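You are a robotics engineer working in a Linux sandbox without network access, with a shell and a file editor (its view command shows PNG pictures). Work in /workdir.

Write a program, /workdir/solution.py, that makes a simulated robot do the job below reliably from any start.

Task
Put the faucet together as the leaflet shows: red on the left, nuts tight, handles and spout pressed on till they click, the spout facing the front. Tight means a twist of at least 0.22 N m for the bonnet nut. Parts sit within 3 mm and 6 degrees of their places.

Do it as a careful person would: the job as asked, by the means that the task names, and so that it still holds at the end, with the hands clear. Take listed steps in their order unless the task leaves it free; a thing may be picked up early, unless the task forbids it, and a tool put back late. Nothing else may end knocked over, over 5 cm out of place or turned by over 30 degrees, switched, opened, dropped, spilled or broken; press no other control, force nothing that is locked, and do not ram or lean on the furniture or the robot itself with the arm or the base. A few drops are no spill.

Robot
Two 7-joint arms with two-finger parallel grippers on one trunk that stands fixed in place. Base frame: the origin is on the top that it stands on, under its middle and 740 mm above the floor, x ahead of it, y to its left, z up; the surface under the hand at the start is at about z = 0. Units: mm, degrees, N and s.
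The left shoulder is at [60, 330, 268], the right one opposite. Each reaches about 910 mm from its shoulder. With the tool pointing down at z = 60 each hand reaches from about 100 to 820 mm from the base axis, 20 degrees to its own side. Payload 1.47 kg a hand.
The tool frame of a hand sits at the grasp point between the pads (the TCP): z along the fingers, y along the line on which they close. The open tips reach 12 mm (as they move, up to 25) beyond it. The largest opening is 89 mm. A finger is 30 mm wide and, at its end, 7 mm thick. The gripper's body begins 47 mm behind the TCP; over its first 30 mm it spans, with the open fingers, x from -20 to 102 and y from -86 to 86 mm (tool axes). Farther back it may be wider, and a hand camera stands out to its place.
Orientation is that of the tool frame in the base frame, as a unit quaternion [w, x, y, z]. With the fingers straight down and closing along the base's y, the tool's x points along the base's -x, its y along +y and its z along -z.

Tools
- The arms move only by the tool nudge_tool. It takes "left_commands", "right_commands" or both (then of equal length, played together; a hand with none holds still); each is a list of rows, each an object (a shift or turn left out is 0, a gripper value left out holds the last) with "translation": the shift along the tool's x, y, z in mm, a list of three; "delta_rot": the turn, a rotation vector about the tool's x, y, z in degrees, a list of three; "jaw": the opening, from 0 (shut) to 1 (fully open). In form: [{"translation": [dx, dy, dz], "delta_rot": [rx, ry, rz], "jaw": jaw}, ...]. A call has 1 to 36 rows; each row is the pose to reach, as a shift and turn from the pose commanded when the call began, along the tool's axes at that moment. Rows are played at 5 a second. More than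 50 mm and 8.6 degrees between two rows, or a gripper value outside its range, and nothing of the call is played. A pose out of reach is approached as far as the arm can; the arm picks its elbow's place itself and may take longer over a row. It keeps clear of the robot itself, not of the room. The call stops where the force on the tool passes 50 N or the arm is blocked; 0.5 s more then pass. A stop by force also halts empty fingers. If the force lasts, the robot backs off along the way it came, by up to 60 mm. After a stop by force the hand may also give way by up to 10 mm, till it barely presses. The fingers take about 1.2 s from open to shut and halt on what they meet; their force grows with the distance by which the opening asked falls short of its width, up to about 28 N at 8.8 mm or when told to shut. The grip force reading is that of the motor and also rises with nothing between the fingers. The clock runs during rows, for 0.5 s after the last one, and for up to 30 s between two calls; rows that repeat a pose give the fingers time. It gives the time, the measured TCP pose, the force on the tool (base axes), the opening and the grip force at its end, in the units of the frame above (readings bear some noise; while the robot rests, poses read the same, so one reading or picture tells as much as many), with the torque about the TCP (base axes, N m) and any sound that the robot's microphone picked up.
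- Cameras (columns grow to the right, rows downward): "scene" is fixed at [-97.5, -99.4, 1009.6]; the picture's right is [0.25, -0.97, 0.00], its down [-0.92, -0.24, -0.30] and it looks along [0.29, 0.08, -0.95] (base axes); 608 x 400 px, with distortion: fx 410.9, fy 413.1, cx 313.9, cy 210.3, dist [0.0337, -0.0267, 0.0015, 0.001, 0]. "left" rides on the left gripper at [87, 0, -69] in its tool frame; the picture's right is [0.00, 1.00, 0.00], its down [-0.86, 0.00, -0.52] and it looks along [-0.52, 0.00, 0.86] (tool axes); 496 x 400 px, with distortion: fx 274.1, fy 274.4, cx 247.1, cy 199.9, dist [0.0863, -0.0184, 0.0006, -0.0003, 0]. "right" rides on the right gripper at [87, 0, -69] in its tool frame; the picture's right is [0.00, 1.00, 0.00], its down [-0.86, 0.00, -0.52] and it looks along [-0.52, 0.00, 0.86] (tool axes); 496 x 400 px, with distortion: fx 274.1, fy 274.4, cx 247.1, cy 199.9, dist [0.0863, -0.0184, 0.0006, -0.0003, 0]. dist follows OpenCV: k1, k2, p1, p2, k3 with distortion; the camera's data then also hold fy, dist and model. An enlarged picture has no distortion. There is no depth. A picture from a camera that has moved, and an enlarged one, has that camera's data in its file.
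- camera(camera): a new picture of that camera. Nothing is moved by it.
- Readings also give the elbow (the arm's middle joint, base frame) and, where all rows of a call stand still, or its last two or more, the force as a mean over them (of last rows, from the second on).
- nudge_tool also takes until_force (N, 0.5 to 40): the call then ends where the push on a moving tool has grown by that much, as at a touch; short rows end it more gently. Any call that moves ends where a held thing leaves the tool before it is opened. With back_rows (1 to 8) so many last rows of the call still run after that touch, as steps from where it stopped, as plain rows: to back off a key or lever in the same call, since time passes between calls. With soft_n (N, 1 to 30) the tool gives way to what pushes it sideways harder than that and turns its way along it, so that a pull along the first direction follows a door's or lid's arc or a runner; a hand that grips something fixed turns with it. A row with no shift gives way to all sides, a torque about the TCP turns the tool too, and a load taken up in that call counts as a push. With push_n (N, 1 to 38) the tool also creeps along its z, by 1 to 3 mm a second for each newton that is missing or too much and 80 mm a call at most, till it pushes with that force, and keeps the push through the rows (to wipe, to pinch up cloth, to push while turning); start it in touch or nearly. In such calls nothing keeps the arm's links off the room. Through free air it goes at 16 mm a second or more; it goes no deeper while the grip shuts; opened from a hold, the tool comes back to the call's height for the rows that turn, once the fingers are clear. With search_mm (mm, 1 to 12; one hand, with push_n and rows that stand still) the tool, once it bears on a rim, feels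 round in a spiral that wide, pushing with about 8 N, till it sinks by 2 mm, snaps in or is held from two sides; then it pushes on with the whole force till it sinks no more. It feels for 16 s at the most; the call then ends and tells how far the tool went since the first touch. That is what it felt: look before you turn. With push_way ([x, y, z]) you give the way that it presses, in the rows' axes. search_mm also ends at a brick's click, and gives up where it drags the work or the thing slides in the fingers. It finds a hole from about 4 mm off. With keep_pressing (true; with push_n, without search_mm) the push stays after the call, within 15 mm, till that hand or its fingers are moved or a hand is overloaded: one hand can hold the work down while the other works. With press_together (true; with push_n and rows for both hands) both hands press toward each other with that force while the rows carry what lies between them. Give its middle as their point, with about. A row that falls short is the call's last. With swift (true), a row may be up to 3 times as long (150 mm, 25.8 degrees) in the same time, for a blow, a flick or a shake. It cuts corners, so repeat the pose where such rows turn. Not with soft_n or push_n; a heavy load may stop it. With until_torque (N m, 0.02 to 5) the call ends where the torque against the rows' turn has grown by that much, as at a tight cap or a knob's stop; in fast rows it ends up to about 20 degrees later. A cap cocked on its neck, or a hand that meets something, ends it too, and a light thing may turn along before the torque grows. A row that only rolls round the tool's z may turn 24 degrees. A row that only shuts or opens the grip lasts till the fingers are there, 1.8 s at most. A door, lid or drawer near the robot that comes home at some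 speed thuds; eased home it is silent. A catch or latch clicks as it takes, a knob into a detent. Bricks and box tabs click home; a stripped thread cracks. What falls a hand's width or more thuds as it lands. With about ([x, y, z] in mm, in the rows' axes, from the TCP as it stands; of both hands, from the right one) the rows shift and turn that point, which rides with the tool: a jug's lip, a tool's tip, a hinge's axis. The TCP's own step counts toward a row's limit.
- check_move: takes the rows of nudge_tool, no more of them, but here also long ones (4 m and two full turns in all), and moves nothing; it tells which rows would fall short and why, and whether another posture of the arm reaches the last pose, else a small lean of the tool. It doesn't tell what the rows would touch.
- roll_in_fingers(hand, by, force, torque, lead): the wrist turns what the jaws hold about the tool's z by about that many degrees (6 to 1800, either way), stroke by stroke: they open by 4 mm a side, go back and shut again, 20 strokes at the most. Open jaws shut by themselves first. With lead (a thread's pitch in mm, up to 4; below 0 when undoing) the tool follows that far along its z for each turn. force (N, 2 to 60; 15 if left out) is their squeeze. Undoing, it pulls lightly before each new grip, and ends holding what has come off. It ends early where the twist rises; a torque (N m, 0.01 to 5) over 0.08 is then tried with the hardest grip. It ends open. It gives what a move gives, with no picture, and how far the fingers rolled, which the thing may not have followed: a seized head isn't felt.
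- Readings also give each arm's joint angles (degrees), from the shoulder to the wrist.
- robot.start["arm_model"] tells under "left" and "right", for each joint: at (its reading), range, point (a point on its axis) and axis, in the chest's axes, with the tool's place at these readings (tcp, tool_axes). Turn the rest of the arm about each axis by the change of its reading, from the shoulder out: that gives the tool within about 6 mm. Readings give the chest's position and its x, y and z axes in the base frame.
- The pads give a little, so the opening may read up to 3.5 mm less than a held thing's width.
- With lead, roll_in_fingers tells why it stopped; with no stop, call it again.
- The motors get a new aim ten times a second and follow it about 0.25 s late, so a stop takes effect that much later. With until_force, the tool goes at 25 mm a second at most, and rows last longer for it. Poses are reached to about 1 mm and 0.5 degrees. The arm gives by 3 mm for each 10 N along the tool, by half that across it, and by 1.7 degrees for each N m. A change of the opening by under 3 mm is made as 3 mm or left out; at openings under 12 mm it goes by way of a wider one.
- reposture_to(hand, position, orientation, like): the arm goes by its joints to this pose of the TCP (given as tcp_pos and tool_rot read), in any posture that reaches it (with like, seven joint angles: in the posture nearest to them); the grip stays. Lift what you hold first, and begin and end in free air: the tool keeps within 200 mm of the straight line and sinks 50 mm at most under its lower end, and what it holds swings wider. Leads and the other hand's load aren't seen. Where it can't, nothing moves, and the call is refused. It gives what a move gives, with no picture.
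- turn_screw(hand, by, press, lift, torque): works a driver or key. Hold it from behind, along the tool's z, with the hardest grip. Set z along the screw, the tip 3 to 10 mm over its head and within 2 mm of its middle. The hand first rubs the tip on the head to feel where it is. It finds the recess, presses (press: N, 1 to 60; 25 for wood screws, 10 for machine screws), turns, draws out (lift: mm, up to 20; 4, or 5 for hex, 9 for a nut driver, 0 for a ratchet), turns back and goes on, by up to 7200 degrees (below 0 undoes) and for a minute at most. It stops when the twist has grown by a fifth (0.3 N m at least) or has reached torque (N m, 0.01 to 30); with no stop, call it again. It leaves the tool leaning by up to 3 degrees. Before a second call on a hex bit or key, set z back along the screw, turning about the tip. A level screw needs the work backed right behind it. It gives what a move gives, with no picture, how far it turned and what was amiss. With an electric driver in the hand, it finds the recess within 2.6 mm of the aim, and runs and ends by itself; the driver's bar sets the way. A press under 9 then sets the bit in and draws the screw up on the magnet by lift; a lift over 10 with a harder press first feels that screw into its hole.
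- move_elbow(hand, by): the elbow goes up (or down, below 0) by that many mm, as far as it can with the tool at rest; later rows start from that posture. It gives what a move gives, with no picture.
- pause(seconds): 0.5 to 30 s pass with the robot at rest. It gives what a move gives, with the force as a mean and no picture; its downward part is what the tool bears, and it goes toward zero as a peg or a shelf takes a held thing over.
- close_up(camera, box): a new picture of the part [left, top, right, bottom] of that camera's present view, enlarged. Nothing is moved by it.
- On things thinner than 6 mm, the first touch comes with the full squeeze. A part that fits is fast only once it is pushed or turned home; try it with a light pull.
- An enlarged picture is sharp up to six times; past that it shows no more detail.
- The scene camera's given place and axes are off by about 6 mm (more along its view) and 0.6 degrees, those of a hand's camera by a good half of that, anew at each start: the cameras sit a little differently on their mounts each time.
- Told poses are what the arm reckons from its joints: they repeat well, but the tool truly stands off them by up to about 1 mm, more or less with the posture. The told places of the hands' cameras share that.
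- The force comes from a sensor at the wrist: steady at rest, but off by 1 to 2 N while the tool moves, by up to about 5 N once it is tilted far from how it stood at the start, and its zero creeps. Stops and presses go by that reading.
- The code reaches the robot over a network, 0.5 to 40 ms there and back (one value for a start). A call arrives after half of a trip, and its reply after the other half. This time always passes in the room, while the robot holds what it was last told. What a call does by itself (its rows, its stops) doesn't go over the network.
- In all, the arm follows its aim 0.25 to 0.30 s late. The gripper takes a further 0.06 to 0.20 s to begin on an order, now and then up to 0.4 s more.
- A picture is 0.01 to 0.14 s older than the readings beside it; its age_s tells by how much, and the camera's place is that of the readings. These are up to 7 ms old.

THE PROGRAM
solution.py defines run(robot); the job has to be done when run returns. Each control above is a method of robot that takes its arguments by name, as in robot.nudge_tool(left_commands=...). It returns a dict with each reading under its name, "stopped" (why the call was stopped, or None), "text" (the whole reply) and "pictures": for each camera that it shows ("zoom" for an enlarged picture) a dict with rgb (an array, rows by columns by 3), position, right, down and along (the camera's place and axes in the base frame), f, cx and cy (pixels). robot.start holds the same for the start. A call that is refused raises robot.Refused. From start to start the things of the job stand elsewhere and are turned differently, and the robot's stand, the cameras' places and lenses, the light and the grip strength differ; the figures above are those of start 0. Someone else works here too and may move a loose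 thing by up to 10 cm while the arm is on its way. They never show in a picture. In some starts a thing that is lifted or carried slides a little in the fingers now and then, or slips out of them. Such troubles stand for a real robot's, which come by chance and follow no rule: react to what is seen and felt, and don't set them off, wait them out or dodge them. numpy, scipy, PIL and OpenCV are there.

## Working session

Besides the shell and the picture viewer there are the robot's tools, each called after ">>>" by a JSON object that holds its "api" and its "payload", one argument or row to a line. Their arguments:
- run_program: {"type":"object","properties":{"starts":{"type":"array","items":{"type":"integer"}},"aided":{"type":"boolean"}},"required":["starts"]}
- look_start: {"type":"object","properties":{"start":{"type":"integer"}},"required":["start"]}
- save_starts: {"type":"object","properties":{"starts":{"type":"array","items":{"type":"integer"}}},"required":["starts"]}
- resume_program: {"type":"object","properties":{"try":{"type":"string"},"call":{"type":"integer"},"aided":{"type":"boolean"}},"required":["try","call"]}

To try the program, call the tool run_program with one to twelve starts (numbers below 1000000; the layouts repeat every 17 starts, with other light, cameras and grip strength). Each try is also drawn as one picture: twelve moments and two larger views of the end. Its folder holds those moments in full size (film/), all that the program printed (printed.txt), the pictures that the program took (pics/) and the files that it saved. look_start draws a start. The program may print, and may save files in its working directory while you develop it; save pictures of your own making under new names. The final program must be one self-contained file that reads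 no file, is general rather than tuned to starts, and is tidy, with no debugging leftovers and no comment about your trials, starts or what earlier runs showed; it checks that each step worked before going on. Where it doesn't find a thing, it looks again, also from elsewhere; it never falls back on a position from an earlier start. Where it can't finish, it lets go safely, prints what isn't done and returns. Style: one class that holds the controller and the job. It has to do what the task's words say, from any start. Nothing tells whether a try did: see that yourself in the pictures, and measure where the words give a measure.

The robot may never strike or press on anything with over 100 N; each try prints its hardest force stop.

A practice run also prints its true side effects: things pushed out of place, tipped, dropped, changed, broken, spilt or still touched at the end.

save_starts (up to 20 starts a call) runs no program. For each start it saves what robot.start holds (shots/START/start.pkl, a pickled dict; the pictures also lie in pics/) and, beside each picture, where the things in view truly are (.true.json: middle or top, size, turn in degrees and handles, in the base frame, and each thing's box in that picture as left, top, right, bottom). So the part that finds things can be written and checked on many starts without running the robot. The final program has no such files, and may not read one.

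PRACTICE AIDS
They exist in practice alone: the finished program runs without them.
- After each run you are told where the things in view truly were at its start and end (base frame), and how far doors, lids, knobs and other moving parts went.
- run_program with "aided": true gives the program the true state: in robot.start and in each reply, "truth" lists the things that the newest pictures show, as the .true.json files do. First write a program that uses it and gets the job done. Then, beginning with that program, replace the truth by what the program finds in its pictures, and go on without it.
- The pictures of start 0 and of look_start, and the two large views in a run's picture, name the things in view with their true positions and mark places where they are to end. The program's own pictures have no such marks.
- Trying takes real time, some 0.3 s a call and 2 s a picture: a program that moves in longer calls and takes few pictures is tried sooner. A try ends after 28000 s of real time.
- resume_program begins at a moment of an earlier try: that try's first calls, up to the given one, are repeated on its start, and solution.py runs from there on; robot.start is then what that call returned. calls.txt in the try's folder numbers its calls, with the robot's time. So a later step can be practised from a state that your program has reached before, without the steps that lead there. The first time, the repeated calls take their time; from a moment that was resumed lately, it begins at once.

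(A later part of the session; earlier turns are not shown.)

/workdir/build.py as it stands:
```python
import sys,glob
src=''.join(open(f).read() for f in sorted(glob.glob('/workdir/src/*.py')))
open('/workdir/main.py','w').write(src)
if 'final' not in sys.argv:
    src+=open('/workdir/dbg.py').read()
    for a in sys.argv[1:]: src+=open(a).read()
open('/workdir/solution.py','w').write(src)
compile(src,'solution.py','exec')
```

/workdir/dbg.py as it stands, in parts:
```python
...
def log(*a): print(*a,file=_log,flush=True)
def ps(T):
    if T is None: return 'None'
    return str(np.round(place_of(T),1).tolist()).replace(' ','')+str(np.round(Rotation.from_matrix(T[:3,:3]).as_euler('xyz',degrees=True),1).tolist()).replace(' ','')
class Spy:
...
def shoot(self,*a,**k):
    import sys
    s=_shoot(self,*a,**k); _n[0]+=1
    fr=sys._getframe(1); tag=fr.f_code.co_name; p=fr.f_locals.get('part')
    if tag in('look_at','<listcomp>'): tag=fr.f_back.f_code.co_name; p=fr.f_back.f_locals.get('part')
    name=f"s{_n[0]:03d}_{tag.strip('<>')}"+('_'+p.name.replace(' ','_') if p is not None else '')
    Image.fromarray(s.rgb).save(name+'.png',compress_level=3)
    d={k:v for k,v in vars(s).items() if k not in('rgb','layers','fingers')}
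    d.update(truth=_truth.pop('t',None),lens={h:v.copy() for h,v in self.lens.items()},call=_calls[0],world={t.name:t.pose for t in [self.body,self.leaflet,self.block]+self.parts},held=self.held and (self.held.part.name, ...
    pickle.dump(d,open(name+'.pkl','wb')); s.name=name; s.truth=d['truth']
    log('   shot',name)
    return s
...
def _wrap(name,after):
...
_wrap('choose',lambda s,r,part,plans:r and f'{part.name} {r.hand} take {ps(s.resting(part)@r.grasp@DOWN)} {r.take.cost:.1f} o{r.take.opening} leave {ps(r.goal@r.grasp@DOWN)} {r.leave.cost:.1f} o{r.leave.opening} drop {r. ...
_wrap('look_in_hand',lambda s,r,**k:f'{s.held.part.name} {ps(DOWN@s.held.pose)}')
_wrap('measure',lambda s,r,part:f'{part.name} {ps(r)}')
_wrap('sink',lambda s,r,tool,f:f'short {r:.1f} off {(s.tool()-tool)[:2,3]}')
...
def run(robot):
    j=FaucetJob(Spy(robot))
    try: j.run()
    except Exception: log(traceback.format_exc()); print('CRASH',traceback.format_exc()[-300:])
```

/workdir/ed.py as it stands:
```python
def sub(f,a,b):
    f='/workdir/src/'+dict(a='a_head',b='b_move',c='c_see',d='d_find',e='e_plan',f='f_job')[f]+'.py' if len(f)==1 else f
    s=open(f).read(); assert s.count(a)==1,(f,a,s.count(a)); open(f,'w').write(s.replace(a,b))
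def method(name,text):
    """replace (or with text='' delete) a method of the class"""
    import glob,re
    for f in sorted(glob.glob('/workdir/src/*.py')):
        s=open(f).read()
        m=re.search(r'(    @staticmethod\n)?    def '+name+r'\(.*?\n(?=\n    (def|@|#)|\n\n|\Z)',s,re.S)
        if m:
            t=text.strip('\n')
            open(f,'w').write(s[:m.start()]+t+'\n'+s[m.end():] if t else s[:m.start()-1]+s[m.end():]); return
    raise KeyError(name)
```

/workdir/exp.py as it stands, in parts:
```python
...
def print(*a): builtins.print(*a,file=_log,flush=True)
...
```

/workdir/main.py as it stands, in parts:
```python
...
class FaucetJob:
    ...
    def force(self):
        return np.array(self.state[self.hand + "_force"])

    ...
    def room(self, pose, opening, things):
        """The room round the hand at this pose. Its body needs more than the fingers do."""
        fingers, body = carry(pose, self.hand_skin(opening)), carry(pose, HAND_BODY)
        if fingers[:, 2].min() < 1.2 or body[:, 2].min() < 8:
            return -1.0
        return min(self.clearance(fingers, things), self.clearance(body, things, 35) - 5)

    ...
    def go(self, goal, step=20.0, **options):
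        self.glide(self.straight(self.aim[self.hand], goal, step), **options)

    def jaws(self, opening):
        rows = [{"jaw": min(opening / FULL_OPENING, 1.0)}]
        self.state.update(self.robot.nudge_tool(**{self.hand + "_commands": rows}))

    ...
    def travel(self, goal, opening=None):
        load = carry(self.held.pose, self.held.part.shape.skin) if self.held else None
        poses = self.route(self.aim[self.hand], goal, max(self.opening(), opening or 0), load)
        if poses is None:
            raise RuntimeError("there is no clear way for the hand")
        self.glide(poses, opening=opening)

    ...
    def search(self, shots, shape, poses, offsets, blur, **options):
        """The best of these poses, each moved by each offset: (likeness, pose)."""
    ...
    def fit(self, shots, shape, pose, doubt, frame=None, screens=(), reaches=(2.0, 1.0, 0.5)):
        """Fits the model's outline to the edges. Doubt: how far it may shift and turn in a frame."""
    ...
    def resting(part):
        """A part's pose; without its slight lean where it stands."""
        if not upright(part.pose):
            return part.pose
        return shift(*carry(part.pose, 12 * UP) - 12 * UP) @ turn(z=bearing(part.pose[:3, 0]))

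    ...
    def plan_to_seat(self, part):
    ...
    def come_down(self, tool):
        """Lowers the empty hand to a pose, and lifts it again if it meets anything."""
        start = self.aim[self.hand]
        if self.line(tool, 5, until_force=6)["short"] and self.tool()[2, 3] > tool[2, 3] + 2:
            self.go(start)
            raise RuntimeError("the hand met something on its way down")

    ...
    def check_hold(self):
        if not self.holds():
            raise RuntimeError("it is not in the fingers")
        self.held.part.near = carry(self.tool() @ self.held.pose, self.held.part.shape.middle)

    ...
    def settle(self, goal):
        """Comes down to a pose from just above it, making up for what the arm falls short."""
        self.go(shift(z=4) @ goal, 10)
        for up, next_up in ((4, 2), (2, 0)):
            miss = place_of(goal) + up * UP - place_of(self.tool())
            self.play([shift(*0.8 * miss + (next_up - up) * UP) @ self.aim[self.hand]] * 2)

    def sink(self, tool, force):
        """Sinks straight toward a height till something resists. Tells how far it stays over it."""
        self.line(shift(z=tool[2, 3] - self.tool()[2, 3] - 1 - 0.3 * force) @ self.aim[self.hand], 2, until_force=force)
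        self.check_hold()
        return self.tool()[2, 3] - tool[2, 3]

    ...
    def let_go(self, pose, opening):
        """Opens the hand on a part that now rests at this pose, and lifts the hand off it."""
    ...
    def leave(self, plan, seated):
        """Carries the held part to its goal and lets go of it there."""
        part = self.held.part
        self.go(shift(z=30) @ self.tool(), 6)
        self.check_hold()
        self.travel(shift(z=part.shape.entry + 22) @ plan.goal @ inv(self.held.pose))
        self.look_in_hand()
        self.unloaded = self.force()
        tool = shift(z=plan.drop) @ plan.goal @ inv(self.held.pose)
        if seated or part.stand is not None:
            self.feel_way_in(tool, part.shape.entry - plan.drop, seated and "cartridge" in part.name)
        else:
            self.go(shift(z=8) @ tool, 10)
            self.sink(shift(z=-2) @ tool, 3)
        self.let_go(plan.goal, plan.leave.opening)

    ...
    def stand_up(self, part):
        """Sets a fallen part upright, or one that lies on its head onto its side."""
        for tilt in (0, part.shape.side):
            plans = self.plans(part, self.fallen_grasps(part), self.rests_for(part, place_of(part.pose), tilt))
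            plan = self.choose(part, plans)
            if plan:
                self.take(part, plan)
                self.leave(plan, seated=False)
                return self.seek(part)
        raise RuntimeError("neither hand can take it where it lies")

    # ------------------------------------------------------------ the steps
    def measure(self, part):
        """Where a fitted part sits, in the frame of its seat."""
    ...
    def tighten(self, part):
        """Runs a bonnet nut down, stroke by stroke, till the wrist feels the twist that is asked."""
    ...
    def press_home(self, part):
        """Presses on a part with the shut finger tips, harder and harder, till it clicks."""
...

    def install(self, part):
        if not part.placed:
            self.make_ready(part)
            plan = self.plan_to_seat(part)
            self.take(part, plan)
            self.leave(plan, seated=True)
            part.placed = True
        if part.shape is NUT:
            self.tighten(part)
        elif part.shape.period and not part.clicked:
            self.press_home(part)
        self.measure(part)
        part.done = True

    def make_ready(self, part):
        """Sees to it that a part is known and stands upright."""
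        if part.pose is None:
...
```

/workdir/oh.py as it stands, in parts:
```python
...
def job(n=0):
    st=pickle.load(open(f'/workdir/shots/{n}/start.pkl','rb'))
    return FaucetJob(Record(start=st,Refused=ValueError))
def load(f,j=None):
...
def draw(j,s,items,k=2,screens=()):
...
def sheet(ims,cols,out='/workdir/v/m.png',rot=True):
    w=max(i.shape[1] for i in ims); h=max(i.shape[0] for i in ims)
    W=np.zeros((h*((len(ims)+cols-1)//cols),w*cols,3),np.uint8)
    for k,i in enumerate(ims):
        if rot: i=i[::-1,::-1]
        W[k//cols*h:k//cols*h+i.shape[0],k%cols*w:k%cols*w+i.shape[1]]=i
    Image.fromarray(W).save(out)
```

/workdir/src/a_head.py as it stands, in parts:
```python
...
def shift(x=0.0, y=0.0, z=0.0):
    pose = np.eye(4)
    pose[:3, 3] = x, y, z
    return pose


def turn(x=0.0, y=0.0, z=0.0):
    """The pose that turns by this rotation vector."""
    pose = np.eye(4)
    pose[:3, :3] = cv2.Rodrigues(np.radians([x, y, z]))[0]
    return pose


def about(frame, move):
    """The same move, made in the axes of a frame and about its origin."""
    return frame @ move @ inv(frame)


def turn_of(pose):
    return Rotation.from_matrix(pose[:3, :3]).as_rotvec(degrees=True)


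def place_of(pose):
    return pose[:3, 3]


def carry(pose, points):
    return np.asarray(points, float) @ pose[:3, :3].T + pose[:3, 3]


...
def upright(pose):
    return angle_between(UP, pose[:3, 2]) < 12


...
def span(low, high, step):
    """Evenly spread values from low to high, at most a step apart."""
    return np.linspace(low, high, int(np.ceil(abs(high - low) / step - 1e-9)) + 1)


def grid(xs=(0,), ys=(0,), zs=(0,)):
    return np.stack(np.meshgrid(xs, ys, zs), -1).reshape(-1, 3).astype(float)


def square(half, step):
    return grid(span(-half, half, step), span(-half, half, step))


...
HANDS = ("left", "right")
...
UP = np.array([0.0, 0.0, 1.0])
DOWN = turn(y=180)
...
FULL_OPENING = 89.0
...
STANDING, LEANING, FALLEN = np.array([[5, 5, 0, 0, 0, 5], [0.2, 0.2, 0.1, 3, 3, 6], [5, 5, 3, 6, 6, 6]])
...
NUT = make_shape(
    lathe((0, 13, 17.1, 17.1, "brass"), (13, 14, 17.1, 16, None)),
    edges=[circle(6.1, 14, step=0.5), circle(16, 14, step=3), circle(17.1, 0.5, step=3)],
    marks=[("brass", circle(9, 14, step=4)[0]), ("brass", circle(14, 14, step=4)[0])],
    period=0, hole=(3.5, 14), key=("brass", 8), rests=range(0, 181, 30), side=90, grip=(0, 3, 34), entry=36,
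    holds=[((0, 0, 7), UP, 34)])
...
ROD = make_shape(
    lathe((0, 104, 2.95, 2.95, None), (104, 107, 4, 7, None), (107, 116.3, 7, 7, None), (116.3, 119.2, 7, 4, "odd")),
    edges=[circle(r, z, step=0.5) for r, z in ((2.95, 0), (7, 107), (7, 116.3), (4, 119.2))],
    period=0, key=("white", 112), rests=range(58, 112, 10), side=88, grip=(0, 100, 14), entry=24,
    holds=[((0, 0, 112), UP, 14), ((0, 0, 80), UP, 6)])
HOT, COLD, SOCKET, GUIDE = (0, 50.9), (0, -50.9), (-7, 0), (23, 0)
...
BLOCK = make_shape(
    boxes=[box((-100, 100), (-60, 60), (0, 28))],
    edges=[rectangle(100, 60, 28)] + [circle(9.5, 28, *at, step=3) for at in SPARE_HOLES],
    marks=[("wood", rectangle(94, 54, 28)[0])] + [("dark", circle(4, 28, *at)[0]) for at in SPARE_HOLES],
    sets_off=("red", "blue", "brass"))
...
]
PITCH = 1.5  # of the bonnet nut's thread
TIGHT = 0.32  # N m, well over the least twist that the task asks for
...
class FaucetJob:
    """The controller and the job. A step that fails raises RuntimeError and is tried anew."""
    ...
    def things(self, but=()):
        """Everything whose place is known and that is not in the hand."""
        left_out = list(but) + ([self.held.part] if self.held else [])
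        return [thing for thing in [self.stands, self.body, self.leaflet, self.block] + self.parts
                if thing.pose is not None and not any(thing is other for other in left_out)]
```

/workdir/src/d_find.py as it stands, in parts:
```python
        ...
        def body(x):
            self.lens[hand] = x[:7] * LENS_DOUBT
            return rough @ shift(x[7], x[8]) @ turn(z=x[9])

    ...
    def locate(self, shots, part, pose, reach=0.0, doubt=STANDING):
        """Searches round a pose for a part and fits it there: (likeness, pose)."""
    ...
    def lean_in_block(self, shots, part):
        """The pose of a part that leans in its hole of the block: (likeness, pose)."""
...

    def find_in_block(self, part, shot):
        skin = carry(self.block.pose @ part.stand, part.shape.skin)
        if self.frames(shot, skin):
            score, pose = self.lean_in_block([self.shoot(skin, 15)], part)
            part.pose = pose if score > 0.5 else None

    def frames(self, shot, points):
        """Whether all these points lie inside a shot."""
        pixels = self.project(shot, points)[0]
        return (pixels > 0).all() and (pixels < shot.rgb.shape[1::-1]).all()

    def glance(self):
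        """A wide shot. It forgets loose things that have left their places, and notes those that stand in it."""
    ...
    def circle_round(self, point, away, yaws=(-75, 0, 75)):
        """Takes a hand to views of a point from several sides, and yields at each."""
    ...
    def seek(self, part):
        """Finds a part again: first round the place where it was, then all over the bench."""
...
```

View /workdir/v/m.png

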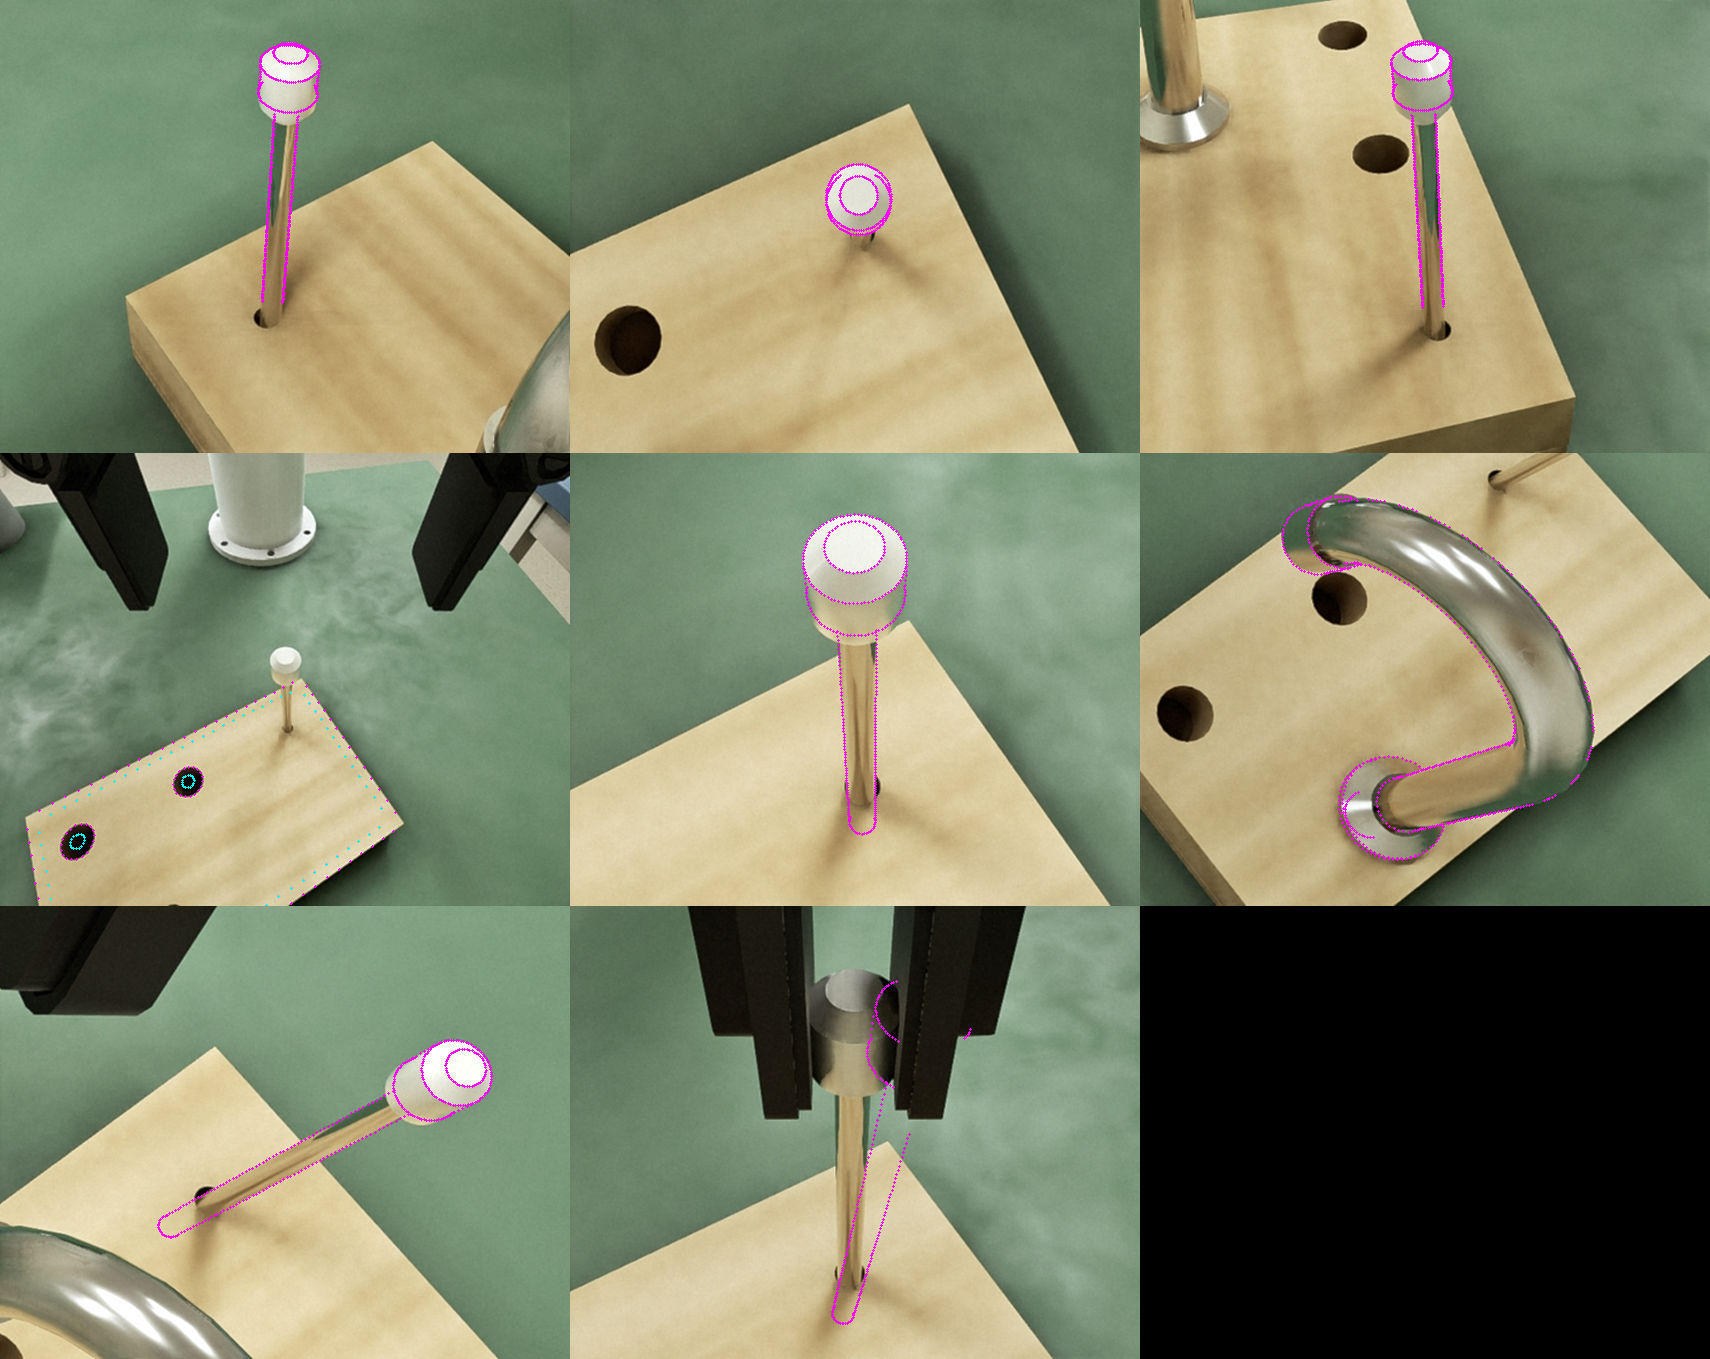

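```bash
cd /workdir; python3 - <<'E'
from ed import *
sub('a','(104, 107, 4, 7, None), (107, 116.3, 7, 7, None)','(104, 116.3, 7, 7, None)')
sub('a','(7, 107), (7, 116.3)','(7, 104.2), (7, 116.3)')
method('take','''
    def look_again(self, part):
        """Measures a part's pose from just above it."""
        before, part.near = part.pose, carry(part.pose, part.shape.middle)
        wide, close = self.glance(), self.shoot(carry(before, part.shape.skin), 12)
        if not upright(before):
            score, pose = self.locate([close], part, before, 6)
        elif part.stand is None:
            score, pose = self.locate([close], part, before, 6)
        elif self.block.pose is not None:
            self.block.pose = self.fit([wide], BLOCK, self.block.pose, STANDING)
            score, pose = self.lean_in_block([close], part)
        else:
            score = 0
        if score < (0.55 if upright(before) else 0.35):
            part.pose = None if part.pose is before else part.pose
            raise RuntimeError("it is no longer where it was")
        part.pose = pose

    def take(self, part, plan):
        """Comes down gently round a part and grips it."""
        self.travel(shift(z=45) @ self.resting(part) @ plan.grasp, FULL_OPENING)
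        self.look_again(part)
        tool = self.resting(part) @ plan.grasp
        if self.room(tool, plan.take.opening, self.things(but=[part])) < 0:
            raise RuntimeError("something has come in the way of the hand")
        self.jaws(plan.take.opening)
        self.come_down(tool)
        self.jaws(0)
        self.held = Record(part=part, pose=inv(plan.grasp), width=plan.width)
        self.check_hold()
        if upright(part.pose):
            self.look_at_grip()
''')
method('look_in_hand','''
    def held_shots(self):
        """Pictures of the held part: all of it and, of a long one, the piece between the pads."""
        self.check_hold()
        shape, tool = self.held.part.shape, self.tool()
        shots = [self.shoot(carry(tool @ self.held.pose, shape.skin), 8)]
        return shots + ([self.shoot(carry(tool, 14 * UP), 18)] if shape.radius > 45 else [])

    def look_at_grip(self):
        """Measures how a part sits between the pads while it still stands on its foot."""
        part, tool, shots = self.held.part, self.tool(), self.held_shots()
        pose = tool @ self.held.pose
        pose[2, 3] = part.pose[2, 3]
        foot = shift(*carry(pose, 12 * UP) - place_of(tool)) @ tool
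        slide, lean = (2, 0) if part.stand is None else (0.5, 4.5)
        poses = [about(foot, turn(y=angle)) @ pose for angle in span(-lean, lean, 0.3)]
        screens = self.things(but=[self.stands])
        pose = self.search(shots, part.shape, poses, square(slide, 0.5), 0.4, screens=screens)[1]
        doubt = np.array([slide, slide, 0, 0.1 * lean, lean, 0])
        self.held.pose = inv(tool) @ self.fit(shots, part.shape, pose, doubt, foot, screens, (1.0, 0.5))

    def look_in_hand(self):
        """Measures the carried part anew if it has slid or swung between the pads."""
        shape, tool, shots = self.held.part.shape, self.tool(), self.held_shots()
        pose, pads, screens = tool @ self.held.pose, tool @ shift(z=14), self.things(but=[self.stands])
        swings = [about(pads, turn(y=angle)) @ pose for angle in span(-12, 12, 120 / shape.radius)]
        slides = grid(span(-7, 7, 1), (0,), span(-3, 10, 1)) @ tool[:3, :3].T
        slid = self.search(shots, shape, swings, slides, 0.6, screens=screens)[1]
        doubt = np.array([3, 0.3, 1, 0.5, 5, bool(shape.period)])
        guesses = [self.fit(shots, shape, pose, doubt * (0.1, 0.5, 0.02, 0.3, 0.02, 0.2), pads, screens, (0.5,))]
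        guesses += [self.fit(shots, shape, start, doubt, pads, screens) for start in (pose, slid)]
        scores = [self.search(shots, shape, [guess], grid(), 0.25, screens=screens)[0] for guess in guesses]
        self.scores = scores, [inv(tool) @ g for g in guesses]
        self.held.pose = inv(tool) @ guesses[np.argmax(np.add(scores, (0.07, 0.02, 0)))]
''')
sub('f','''                self.leave(plan, seated=False)
                return self.seek(part)''','''                self.leave(plan, seated=False)
                if part.stand is not None:
                    part.stand = inv(self.block.pose) @ plan.goal
                return self.seek(part)''')
sub('/workdir/dbg.py',"_wrap('look_in_hand',lambda s,r,**k:f'{s.held.part.name} {ps(DOWN@s.held.pose)}')","""_wrap('look_at_grip',lambda s,r,**k:f'{s.held.part.name} {ps(DOWN@s.held.pose)}')
_wrap('look_in_hand',lambda s,r,**k:f'{s.held.part.name} {ps(DOWN@s.held.pose)} '+' '.join(f'{a:.2f}{ps(DOWN@g)}' for a,g in zip(*s.scores)))""")
E
cat > res.py <<'E'

# resume support: rebuild the state from a saved shot
def resume(robot,prefix,done,start=0):
    import glob
    d=pickle.load(open(glob.glob('/workdir/'+prefix+'*.pkl')[0],'rb'))
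    st=pickle.load(open(f'/workdir/{prefix.rsplit("/",1)[0]}/start.pkl','rb')) if start is None else pickle.load(open(f'/workdir/shots/{start}/start.pkl','rb'))
    spy=Spy(robot); now=dict(robot.start); spy.start=st
    j=FaucetJob(spy); j.state.update(now); j.state.update(robot.pause(seconds=0.5))
    j.aim={h:j.tool(h) for h in HANDS}; j.lens=d['lens']; j.hand=d['hand']
    for t in [j.body,j.leaflet,j.block]+j.parts: t.pose=d['world'][t.name]
    j.body_seen_by=d.get('seen_by',{})
    for p in j.parts[:done]: p.placed=p.done=p.clicked=True
    return j
E
cat > x1.py <<'E'
def run(robot):
    j=resume(robot,'runs/015_start0/s118',10)
    try:
        j.rod.seat=shift(*GUIDE,20); ROD.entry=48
        part=j.rod; plan=j.plan_to_seat(part); j.take(part,plan)
        j.go(shift(z=30)@j.tool(),6); j.look_in_hand()
        j.travel(shift(z=70)@plan.goal@inv(j.held.pose)); j.look_in_hand()
        tool=plan.goal@inv(j.held.pose); j.unloaded=j.force()
        j.settle(shift(z=50)@tool); j.shoot(carry(j.body.pose,(*GUIDE,67)),15)
        s=j.sink(tool,5); j.shoot(carry(j.body.pose,(*GUIDE,67)),15)
        if s<40: j.let_go(shift(z=s)@plan.goal,30); j.rod.seat=shift(*GUIDE,20+s); j.measure(part)
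    except Exception: log(traceback.format_exc()); print('CRASH',traceback.format_exc()[-300:])
E
python3 - <<'E'
from ed import *
sub('/workdir/dbg.py',"d.update(truth=","d.update(seen_by=self.body_seen_by,truth=")
sub('/workdir/dbg.py',"    j=FaucetJob(Spy(robot))\n","    pickle.dump(dict(robot.start),open('start.pkl','wb'))\n    j=FaucetJob(Spy(robot))\n")
E
python3 build.py res.py x1.py; sed -n 444,452p runs/015_start0/calls.txt | cut -c1-150; sed -n 565,571p runs/015_start0/log.txt | cut -c1-150
```

```text
444 898.5 s nudge_tool
445 898.5 s close_up
446 909.6 s nudge_tool
447 909.7 s check_move
448 909.8 s check_move
449 913.7 s nudge_tool
450 913.7 s close_up
451 913.8 s close_up
452 915.6 s nudge_tool
   shot s117_measure_spout
 locate spout 0.60 [362.6,-49.6,45.2][0.0,0.0,178.5] from [362.6,-49.6,45.0][0.0,0.0,179.9] (0.6s)
 measure spout [-0.0,-0.0,-0.8][0.0,0.0,-1.5] (7.3s)
 install ok (62.4s)
   #446 909.6 r nudge25  [150.3,-667.9,340.3][-0.0,0.1,135.0] F[-0.9,-0.4,0.1] o88.8 g0.1 j[-45,-28,-2]  
 choose lift rod left take [325.0,303.4,130.7][0.0,-0.0,168.1] 6.3 o36 leave [392.6,-49.7,168.7][0.0,-0.0,164.9] 0.1 o36 drop 0 (9.5s)
   #449 913.7 l nudge17  [325.4,303.5,175.7][0.1,0.0,168.0] F[-0.2,0.0,0.7] o88.8 g0.0 j[-3,-2,-5]  
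```

>>> {"api": "resume_program", "payload": {
  "try": "runs/015_start0",
  "call": 449,
  "aided": true
}}

```text
start 0: the program ran to its end; ended at 959 s after 29 calls; force stops 0; side effects: none; picture: runs/016_start0/film.png
truly, at the start (base frame, mm): hot cartridge middle [284.0, -5.0, 28.0], turned 160.0 degrees; trim bell middle [217.0, 51.0, 18.0], turned -128.0 degrees; cold cartridge middle [161.0, 274.0, 28.0], turned 174.0 degrees; trim bell middle [240.0, -87.0, 18.0], turned -48.0 degrees; spout collar middle [430.0, -221.0, 12.0], turned -44.0 degrees; lift rod middle [327.0, 302.0, 66.0], turned -72.0 degrees; bonnet nut middle [257.0, -159.0, 7.0], turned -119.0 degrees; hot handle middle [369.0, -370.0, 16.0], turned -88.0 degrees; bonnet nut middle [137.0, -233.0, 7.0], turned -98.0 degrees; cold handle middle [344.0, -281.0, 16.0], turned -123.0 degrees; faucet spout middle [382.0, 207.0, 84.0], turned -72.0 degrees; drilled block middle [375.0, 246.0, 14.0], turned -72.0 degrees; leaflet middle [602.0, -75.0, 133.0], turned -87.0 degrees
truly, at the end (base frame, mm): trim bell middle [371.0, -102.0, 62.0], turned -113.0 degrees; trim bell middle [370.0, 0.0, 62.0], turned -33.0 degrees; spout collar middle [363.0, -50.0, 56.0], turned 17.0 degrees; lift rod middle [394.0, -47.0, 104.0], turned -57.0 degrees; hot handle middle [370.0, 1.0, 101.0], turned 0.0 degrees; cold handle middle [370.0, -101.0, 101.0], turned -90.0 degrees; faucet spout middle [324.0, -49.0, 125.0], turned -92.0 degrees; leaflet middle [602.0, -75.0, 133.0], turned -87.0 degrees; drilled block middle [374.0, 246.0, 14.0], turned -72.0 degrees
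CRASH                                                                   ~~~~~~~~~^^^^^^
  File "solution.py", line 1454, in g
    try: r=f(self,*a,**k)
           ~^^^^^^^^^^^^^
  File "solution.py", line 1291, in measure
    raise RuntimeError("it is not on its seat")
RuntimeError: it is not on its seat
```

```bash
cd /workdir; cut -c1-260 runs/016_start0/log.txt | head -60; cat > t5.py <<'E'
from oh import *
j=job(); ims=[]
for f in sorted(glob.glob('runs/016_start0/s0*.png'))[2:]:
    s=load(f,j); ims.append(draw(j,s,[(ROD,s.tool@j.held.pose if j.held else j.rod.pose)] if 'run' not in f[14:] else [],1))
sheet(ims,4)
E
python3 t5.py
```

```text
 choose lift rod left take [325.0,303.4,130.7][0.0,-0.0,168.1] 5.3 o36 leave [392.7,-49.8,144.7][0.0,0.0,179.9] 0.4 o36 drop 0 (7.2s)
   #3 921.0 l nudge4  [325.3,303.8,175.9][0.1,0.0,168.1] F[-0.1,0.0,0.7] o88.8 g0.1 j[-3,-2,-5]  
   shot s001_glance
   shot s002_look_again_lift_rod
   #6 924.0 l nudge1  [325.4,303.8,175.8][0.1,0.0,168.1] F[-0.2,0.0,0.6] o35.6 g0.1 j[-3,-2,-5]  
   #7 926.6 l nudge10 {'until_force': 6} [324.6,303.3,130.5][0.1,-0.1,167.1] F[-0.2,0.1,1.0] o35.6 g0.2 j[-3,-2,-6]  
   #8 927.9 l nudge1  [324.6,303.3,130.5][0.1,-0.1,166.6] F[-0.2,-0.2,0.8] o13.6 g28.2 j[-3,-2,-6]  
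   shot s003_held_shots
   shot s004_held_shots
 look_at_grip lift rod [0.4,-0.4,-124.4][-1.8,1.3,120.0] (2.5s)
 take ok (9.5s)
   #11 931.3 l nudge6  [325.0,302.5,160.6][0.1,-0.1,166.6] F[-0.3,0.0,0.4] o13.6 g27.7 j[-3,-2,-6]  
   shot s005_held_shots
   shot s006_held_shots
 look_in_hand lift rod [0.5,-0.4,-124.4][-1.8,1.3,120.0] 0.66[0.5,-0.4,-124.4][-1.8,1.3,120.0] 0.64[1.5,-0.4,-123.6][-2.6,1.7,120.0] 0.64[1.5,-0.4,-123.7][-2.5,1.7,120.0] (2.4s)
   #14 937.2 l nudge19  [389.1,-49.4,214.0][0.2,2.3,-179.9] F[-0.2,-0.1,0.4] o13.6 g28.6 j[27,-5,53]  
   shot s007_held_shots
   shot s008_held_shots
 look_in_hand lift rod [0.5,-0.4,-124.4][-1.9,1.3,120.0] 0.65[0.5,-0.4,-124.4][-1.9,1.3,120.0] 0.65[1.5,-0.7,-123.9][-2.5,1.8,120.0] 0.64[2.8,-0.7,-124.1][-2.9,2.0,120.0] (2.4s)
   #17 940.0 l nudge3  [389.3,-49.8,197.9][0.2,2.3,-179.9] F[-0.2,-0.2,0.5] o13.6 g27.6 j[27,-6,54]  
   #18 940.9 l nudge2  [387.9,-49.2,196.7][0.2,2.3,-179.9] F[-0.3,-0.1,0.5] o13.6 g27.6 j[27,-6,54]  
   #19 941.9 l nudge2  [388.1,-50.2,194.5][0.2,2.3,-179.9] F[-0.2,-0.2,0.6] o13.6 g27.7 j[27,-6,54]  
   shot s009_run_lift_rod
   #21 945.6 l nudge27 {'until_force': 5} [388.7,-50.3,168.4][0.1,2.3,-179.9] F[-0.1,0.1,1.4] o13.6 g27.6 j[27,-8,55] stopped in row 16 (left hand): the force on the tool changed by as much as was asked; the  
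 sink short 24.1 off [ 0.53 -0.56] (3.6s)
   shot s010_run_lift_rod
   #23 946.8 l nudge1  [388.7,-50.3,168.3][0.1,2.3,-179.9] F[-0.1,0.0,0.9] o30.4 g0.0 j[27,-8,55]  
   #24 948.8 l nudge7  [388.2,-50.3,208.9][0.2,2.3,-179.9] F[-0.2,0.1,0.7] o30.4 g0.0 j[27,-6,54]  
   #25 954.0 l nudge18  [382.7,-71.7,318.8][0.4,-4.9,66.2] F[0.0,-0.1,0.4] o88.8 g0.1 j[36,-11,-55]  
   shot s011_measure_lift_rod
   #27 958.8 l nudge21  [416.2,-42.9,318.6][-0.1,-4.8,-163.9] F[-0.3,0.1,0.5] o88.8 g0.0 j[22,0,63]  
   shot s012_measure_lift_rod
 locate lift rod 0.41 [392.7,-48.8,54.4][0.0,0.0,-0.1] from [392.7,-49.8,55.1][0.0,0.0,-0.1] (0.3s)
 !measure: it is not on its seat
Traceback (most recent call last):
  File "solution.py", line 1499, in run
    if s<40: j.let_go(shift(z=s)@plan.goal,30); j.rod.seat=shift(*GUIDE,20+s); j.measure(part)
                                                                               ~~~~~~~~~^^^^^^
  File "solution.py", line 1454, in g
    try: r=f(self,*a,**k)
           ~^^^^^^^^^^^^^
  File "solution.py", line 1291, in measure
    raise RuntimeError("it is not on its seat")
RuntimeError: it is not on its seat
```

View /workdir/v/m.png

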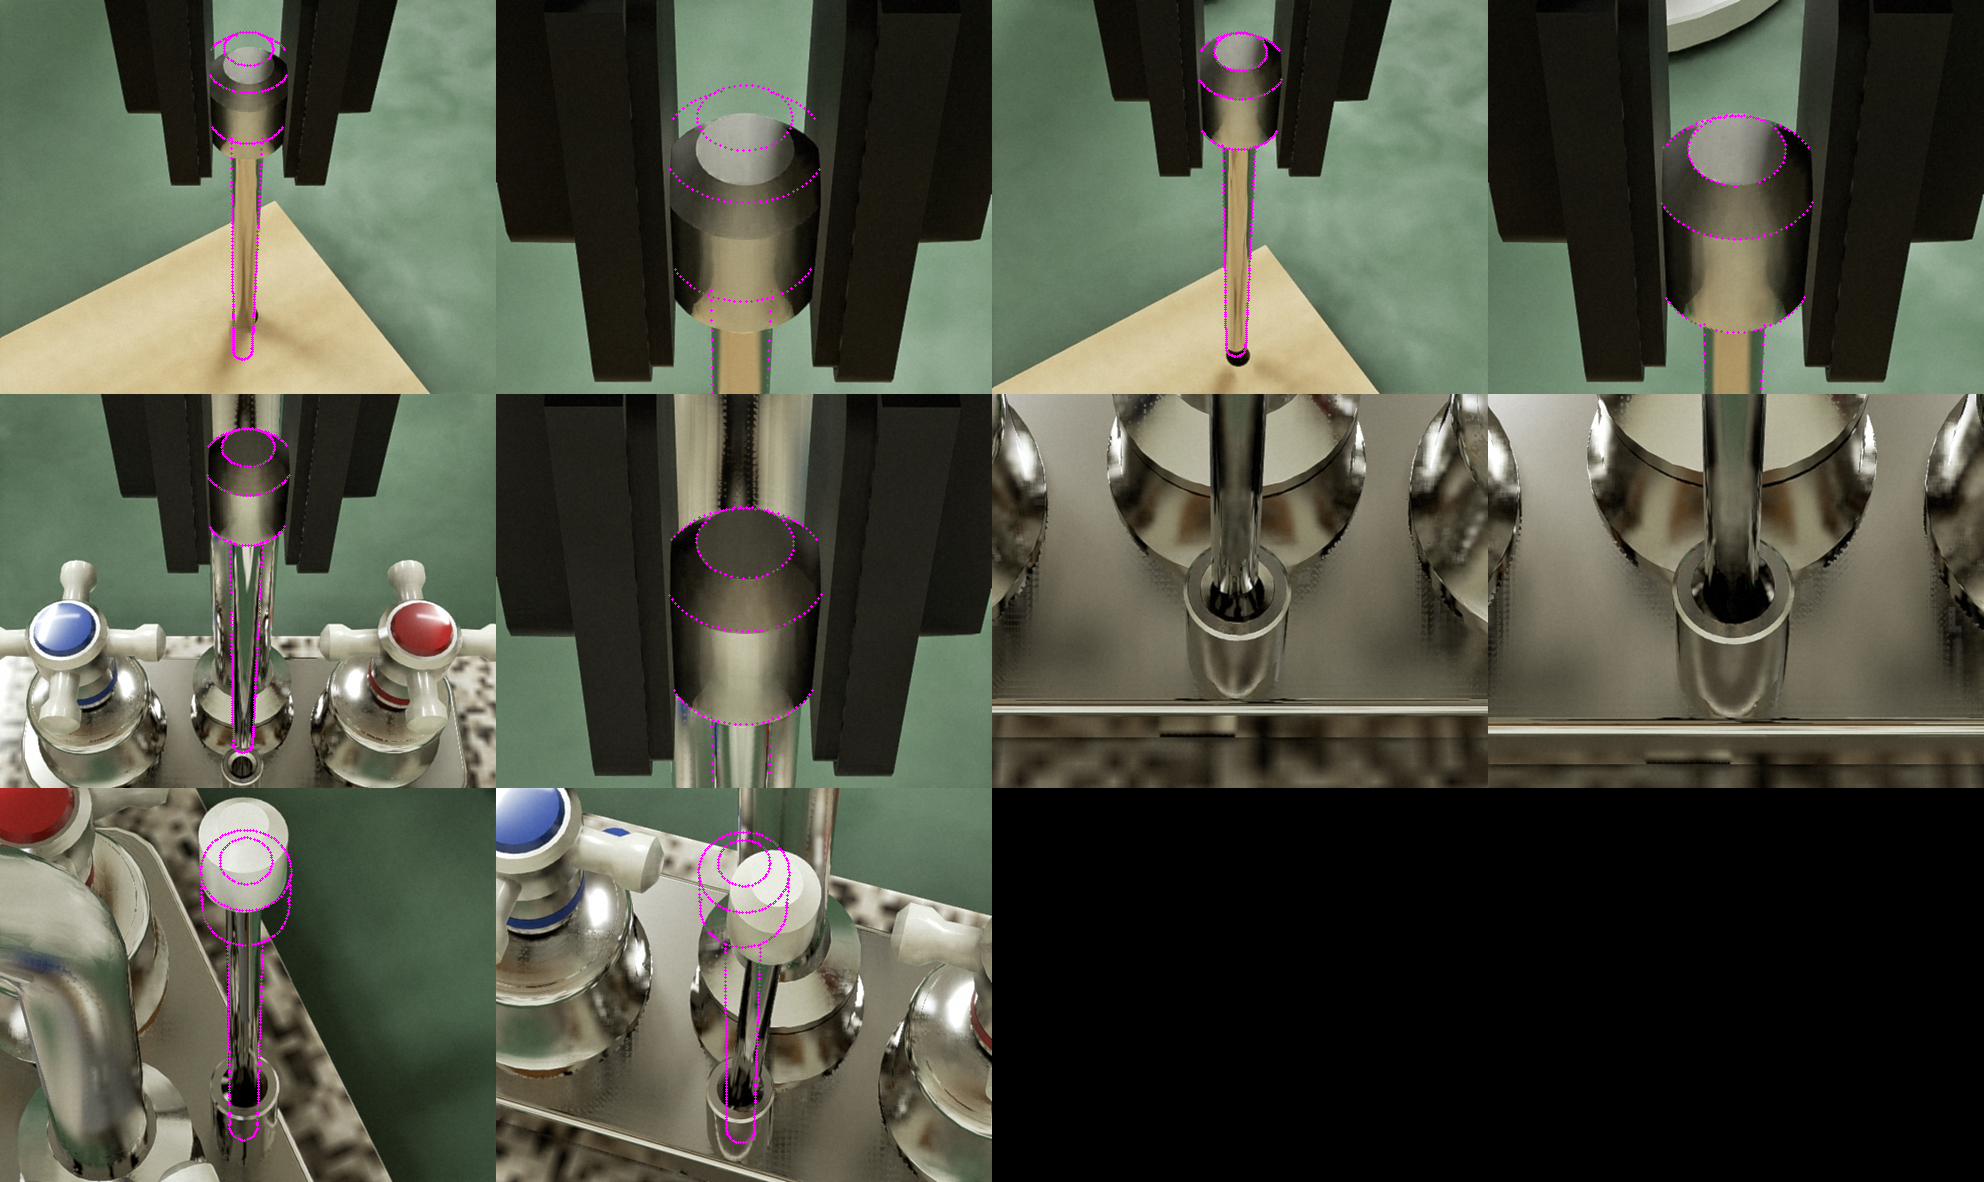

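```bash
cd /workdir; python3 - <<'E'
from ed import *
method('lean_in_block','''
    def lean_in_hole(self, shots, part, pose):
        """Fits a part that leans in a hole, given its upright pose there: (likeness, pose)."""
        hole, screens = pose @ shift(z=11), self.things(but=[part, self.stands])
        yaws = grid(zs=span(-12, 12, 1.5) if part.shape.period else (0,))
        most = 2 if part.shape.period else 4
        for leans, blur in ((square(most, 1), 1.2), (yaws, 1.0), (square(0.8, 0.4), 0.5)):
            poses = [about(hole, turn(*lean)) @ pose for lean in leans]
            pose = self.search(shots, part.shape, poses, square(0.5, 0.5), blur, screens=screens)[1]
        pose = self.fit(shots, part.shape, pose, LEANING, hole, screens, (1.0, 0.5))
        return self.search(shots, part.shape, [pose], grid(), 0.5, screens=screens)
''')
method('find_in_block','''
    def find_in_block(self, part, shot):
        pose = self.block.pose @ part.stand
        if self.frames(shot, carry(pose, part.shape.skin)):
            score, pose = self.lean_in_hole([self.shoot(carry(pose, part.shape.skin), 15)], part, pose)
            part.pose = pose if score > 0.5 else None
''')
method('look_again','''
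    def look_again(self, part):
        """Measures a part's pose from just above it."""
        before, part.near = part.pose, carry(part.pose, part.shape.middle)
        wide, close = self.glance(), self.shoot(carry(before, part.shape.skin), 12)
        if part.stand is not None and self.block.pose is not None and upright(before) and before[2, 3] < 20:
            self.block.pose = self.fit([wide], BLOCK, self.block.pose, STANDING)
            score, pose = self.lean_in_hole([close], part, self.block.pose @ part.stand)
        else:
            score, pose = self.locate([close], part, before, 6)
        if score < (0.55 if upright(before) else 0.35):
            part.pose = None if part.pose is before else part.pose
            raise RuntimeError("it is no longer where it was")
        part.pose = pose
''')
method('measure','''
    def measure(self, part, home):
        """Looks at a fitted part from two sides and notes its pose."""
        middle, skin = carry(home, part.shape.middle), carry(home, part.shape.skin)
        shots = [self.shoot(skin, 8) for _ in self.circle_round(middle, 300, (-65, 65))]
        if part is self.rod:
            score, pose = self.lean_in_hole(shots, part, home)
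        else:
            screens = self.things(but=[part, self.stands])
            yaws = [home @ turn(z=yaw) for yaw in (range(-20, 21, 4) if part.shape.period else [0])]
            pose = self.search(shots, part.shape, yaws, grid(zs=span(-6, 22, 1)), 0.6, screens=screens)[1]
            score, pose = self.locate(shots, part, pose, doubt=np.array([1, 1, 3, 0, 0, 5]))
        part.pose = pose if score > 0.45 else None

    def check_seat(self, part, lower=0.0, most_turn=5.0):
        """Raises unless a part sits at its place. One that is still loose is then put on anew."""
        home = self.body.pose @ part.seat @ shift(z=-lower)
        self.measure(part, home)
        if part.pose is not None:
            off = inv(home) @ part.pose
            if norm(place_of(off)) < 2.6 and abs(turn_of(off)[2]) < most_turn:
                return
        part.placed = part.clicked or part.turned > 0
        part.pose = home if part.placed else part.pose
        raise RuntimeError("it doesn't sit at its place")
''')
method('install','''
    def install(self, part):
        if not part.placed:
            self.make_ready(part)
            plan = self.plan_to_seat(part)
            self.take(part, plan)
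            self.leave(plan, seated=True)
            part.placed = True
        if part.shape is NUT:
            self.tighten(part)
        elif part.shape.period and not part.clicked:
            self.check_seat(part, most_turn=3.0)
            self.press_home(part)
        self.check_seat(part, THREAD if part.shape is NUT else 0)
        part.done = True
''')
sub('a','PITCH = 1.5  # of the bonnet nut\'s thread','PITCH, THREAD = 1.5, 4.6  # the bonnet nut\'s way down: for each turn, and in all')
sub('f','self.go(shift(z=30) @ self.tool(), 6)','self.go(shift(z=part.shape.entry + 6) @ self.tool(), 6)')
sub('/workdir/dbg.py',"_wrap('measure',lambda s,r,part:f'{part.name} {ps(r)}')","""_wrap('measure',lambda s,r,part,home:f'{part.name} {ps(inv(home)@part.pose) if part.pose is not None else None}')
_wrap('lean_in_hole',lambda s,r,shots,part,pose:f'{part.name} {r[0]:.2f} {ps(r[1])} from {ps(pose)}')""")
E
python3 build.py
```

```text
(no output)
```

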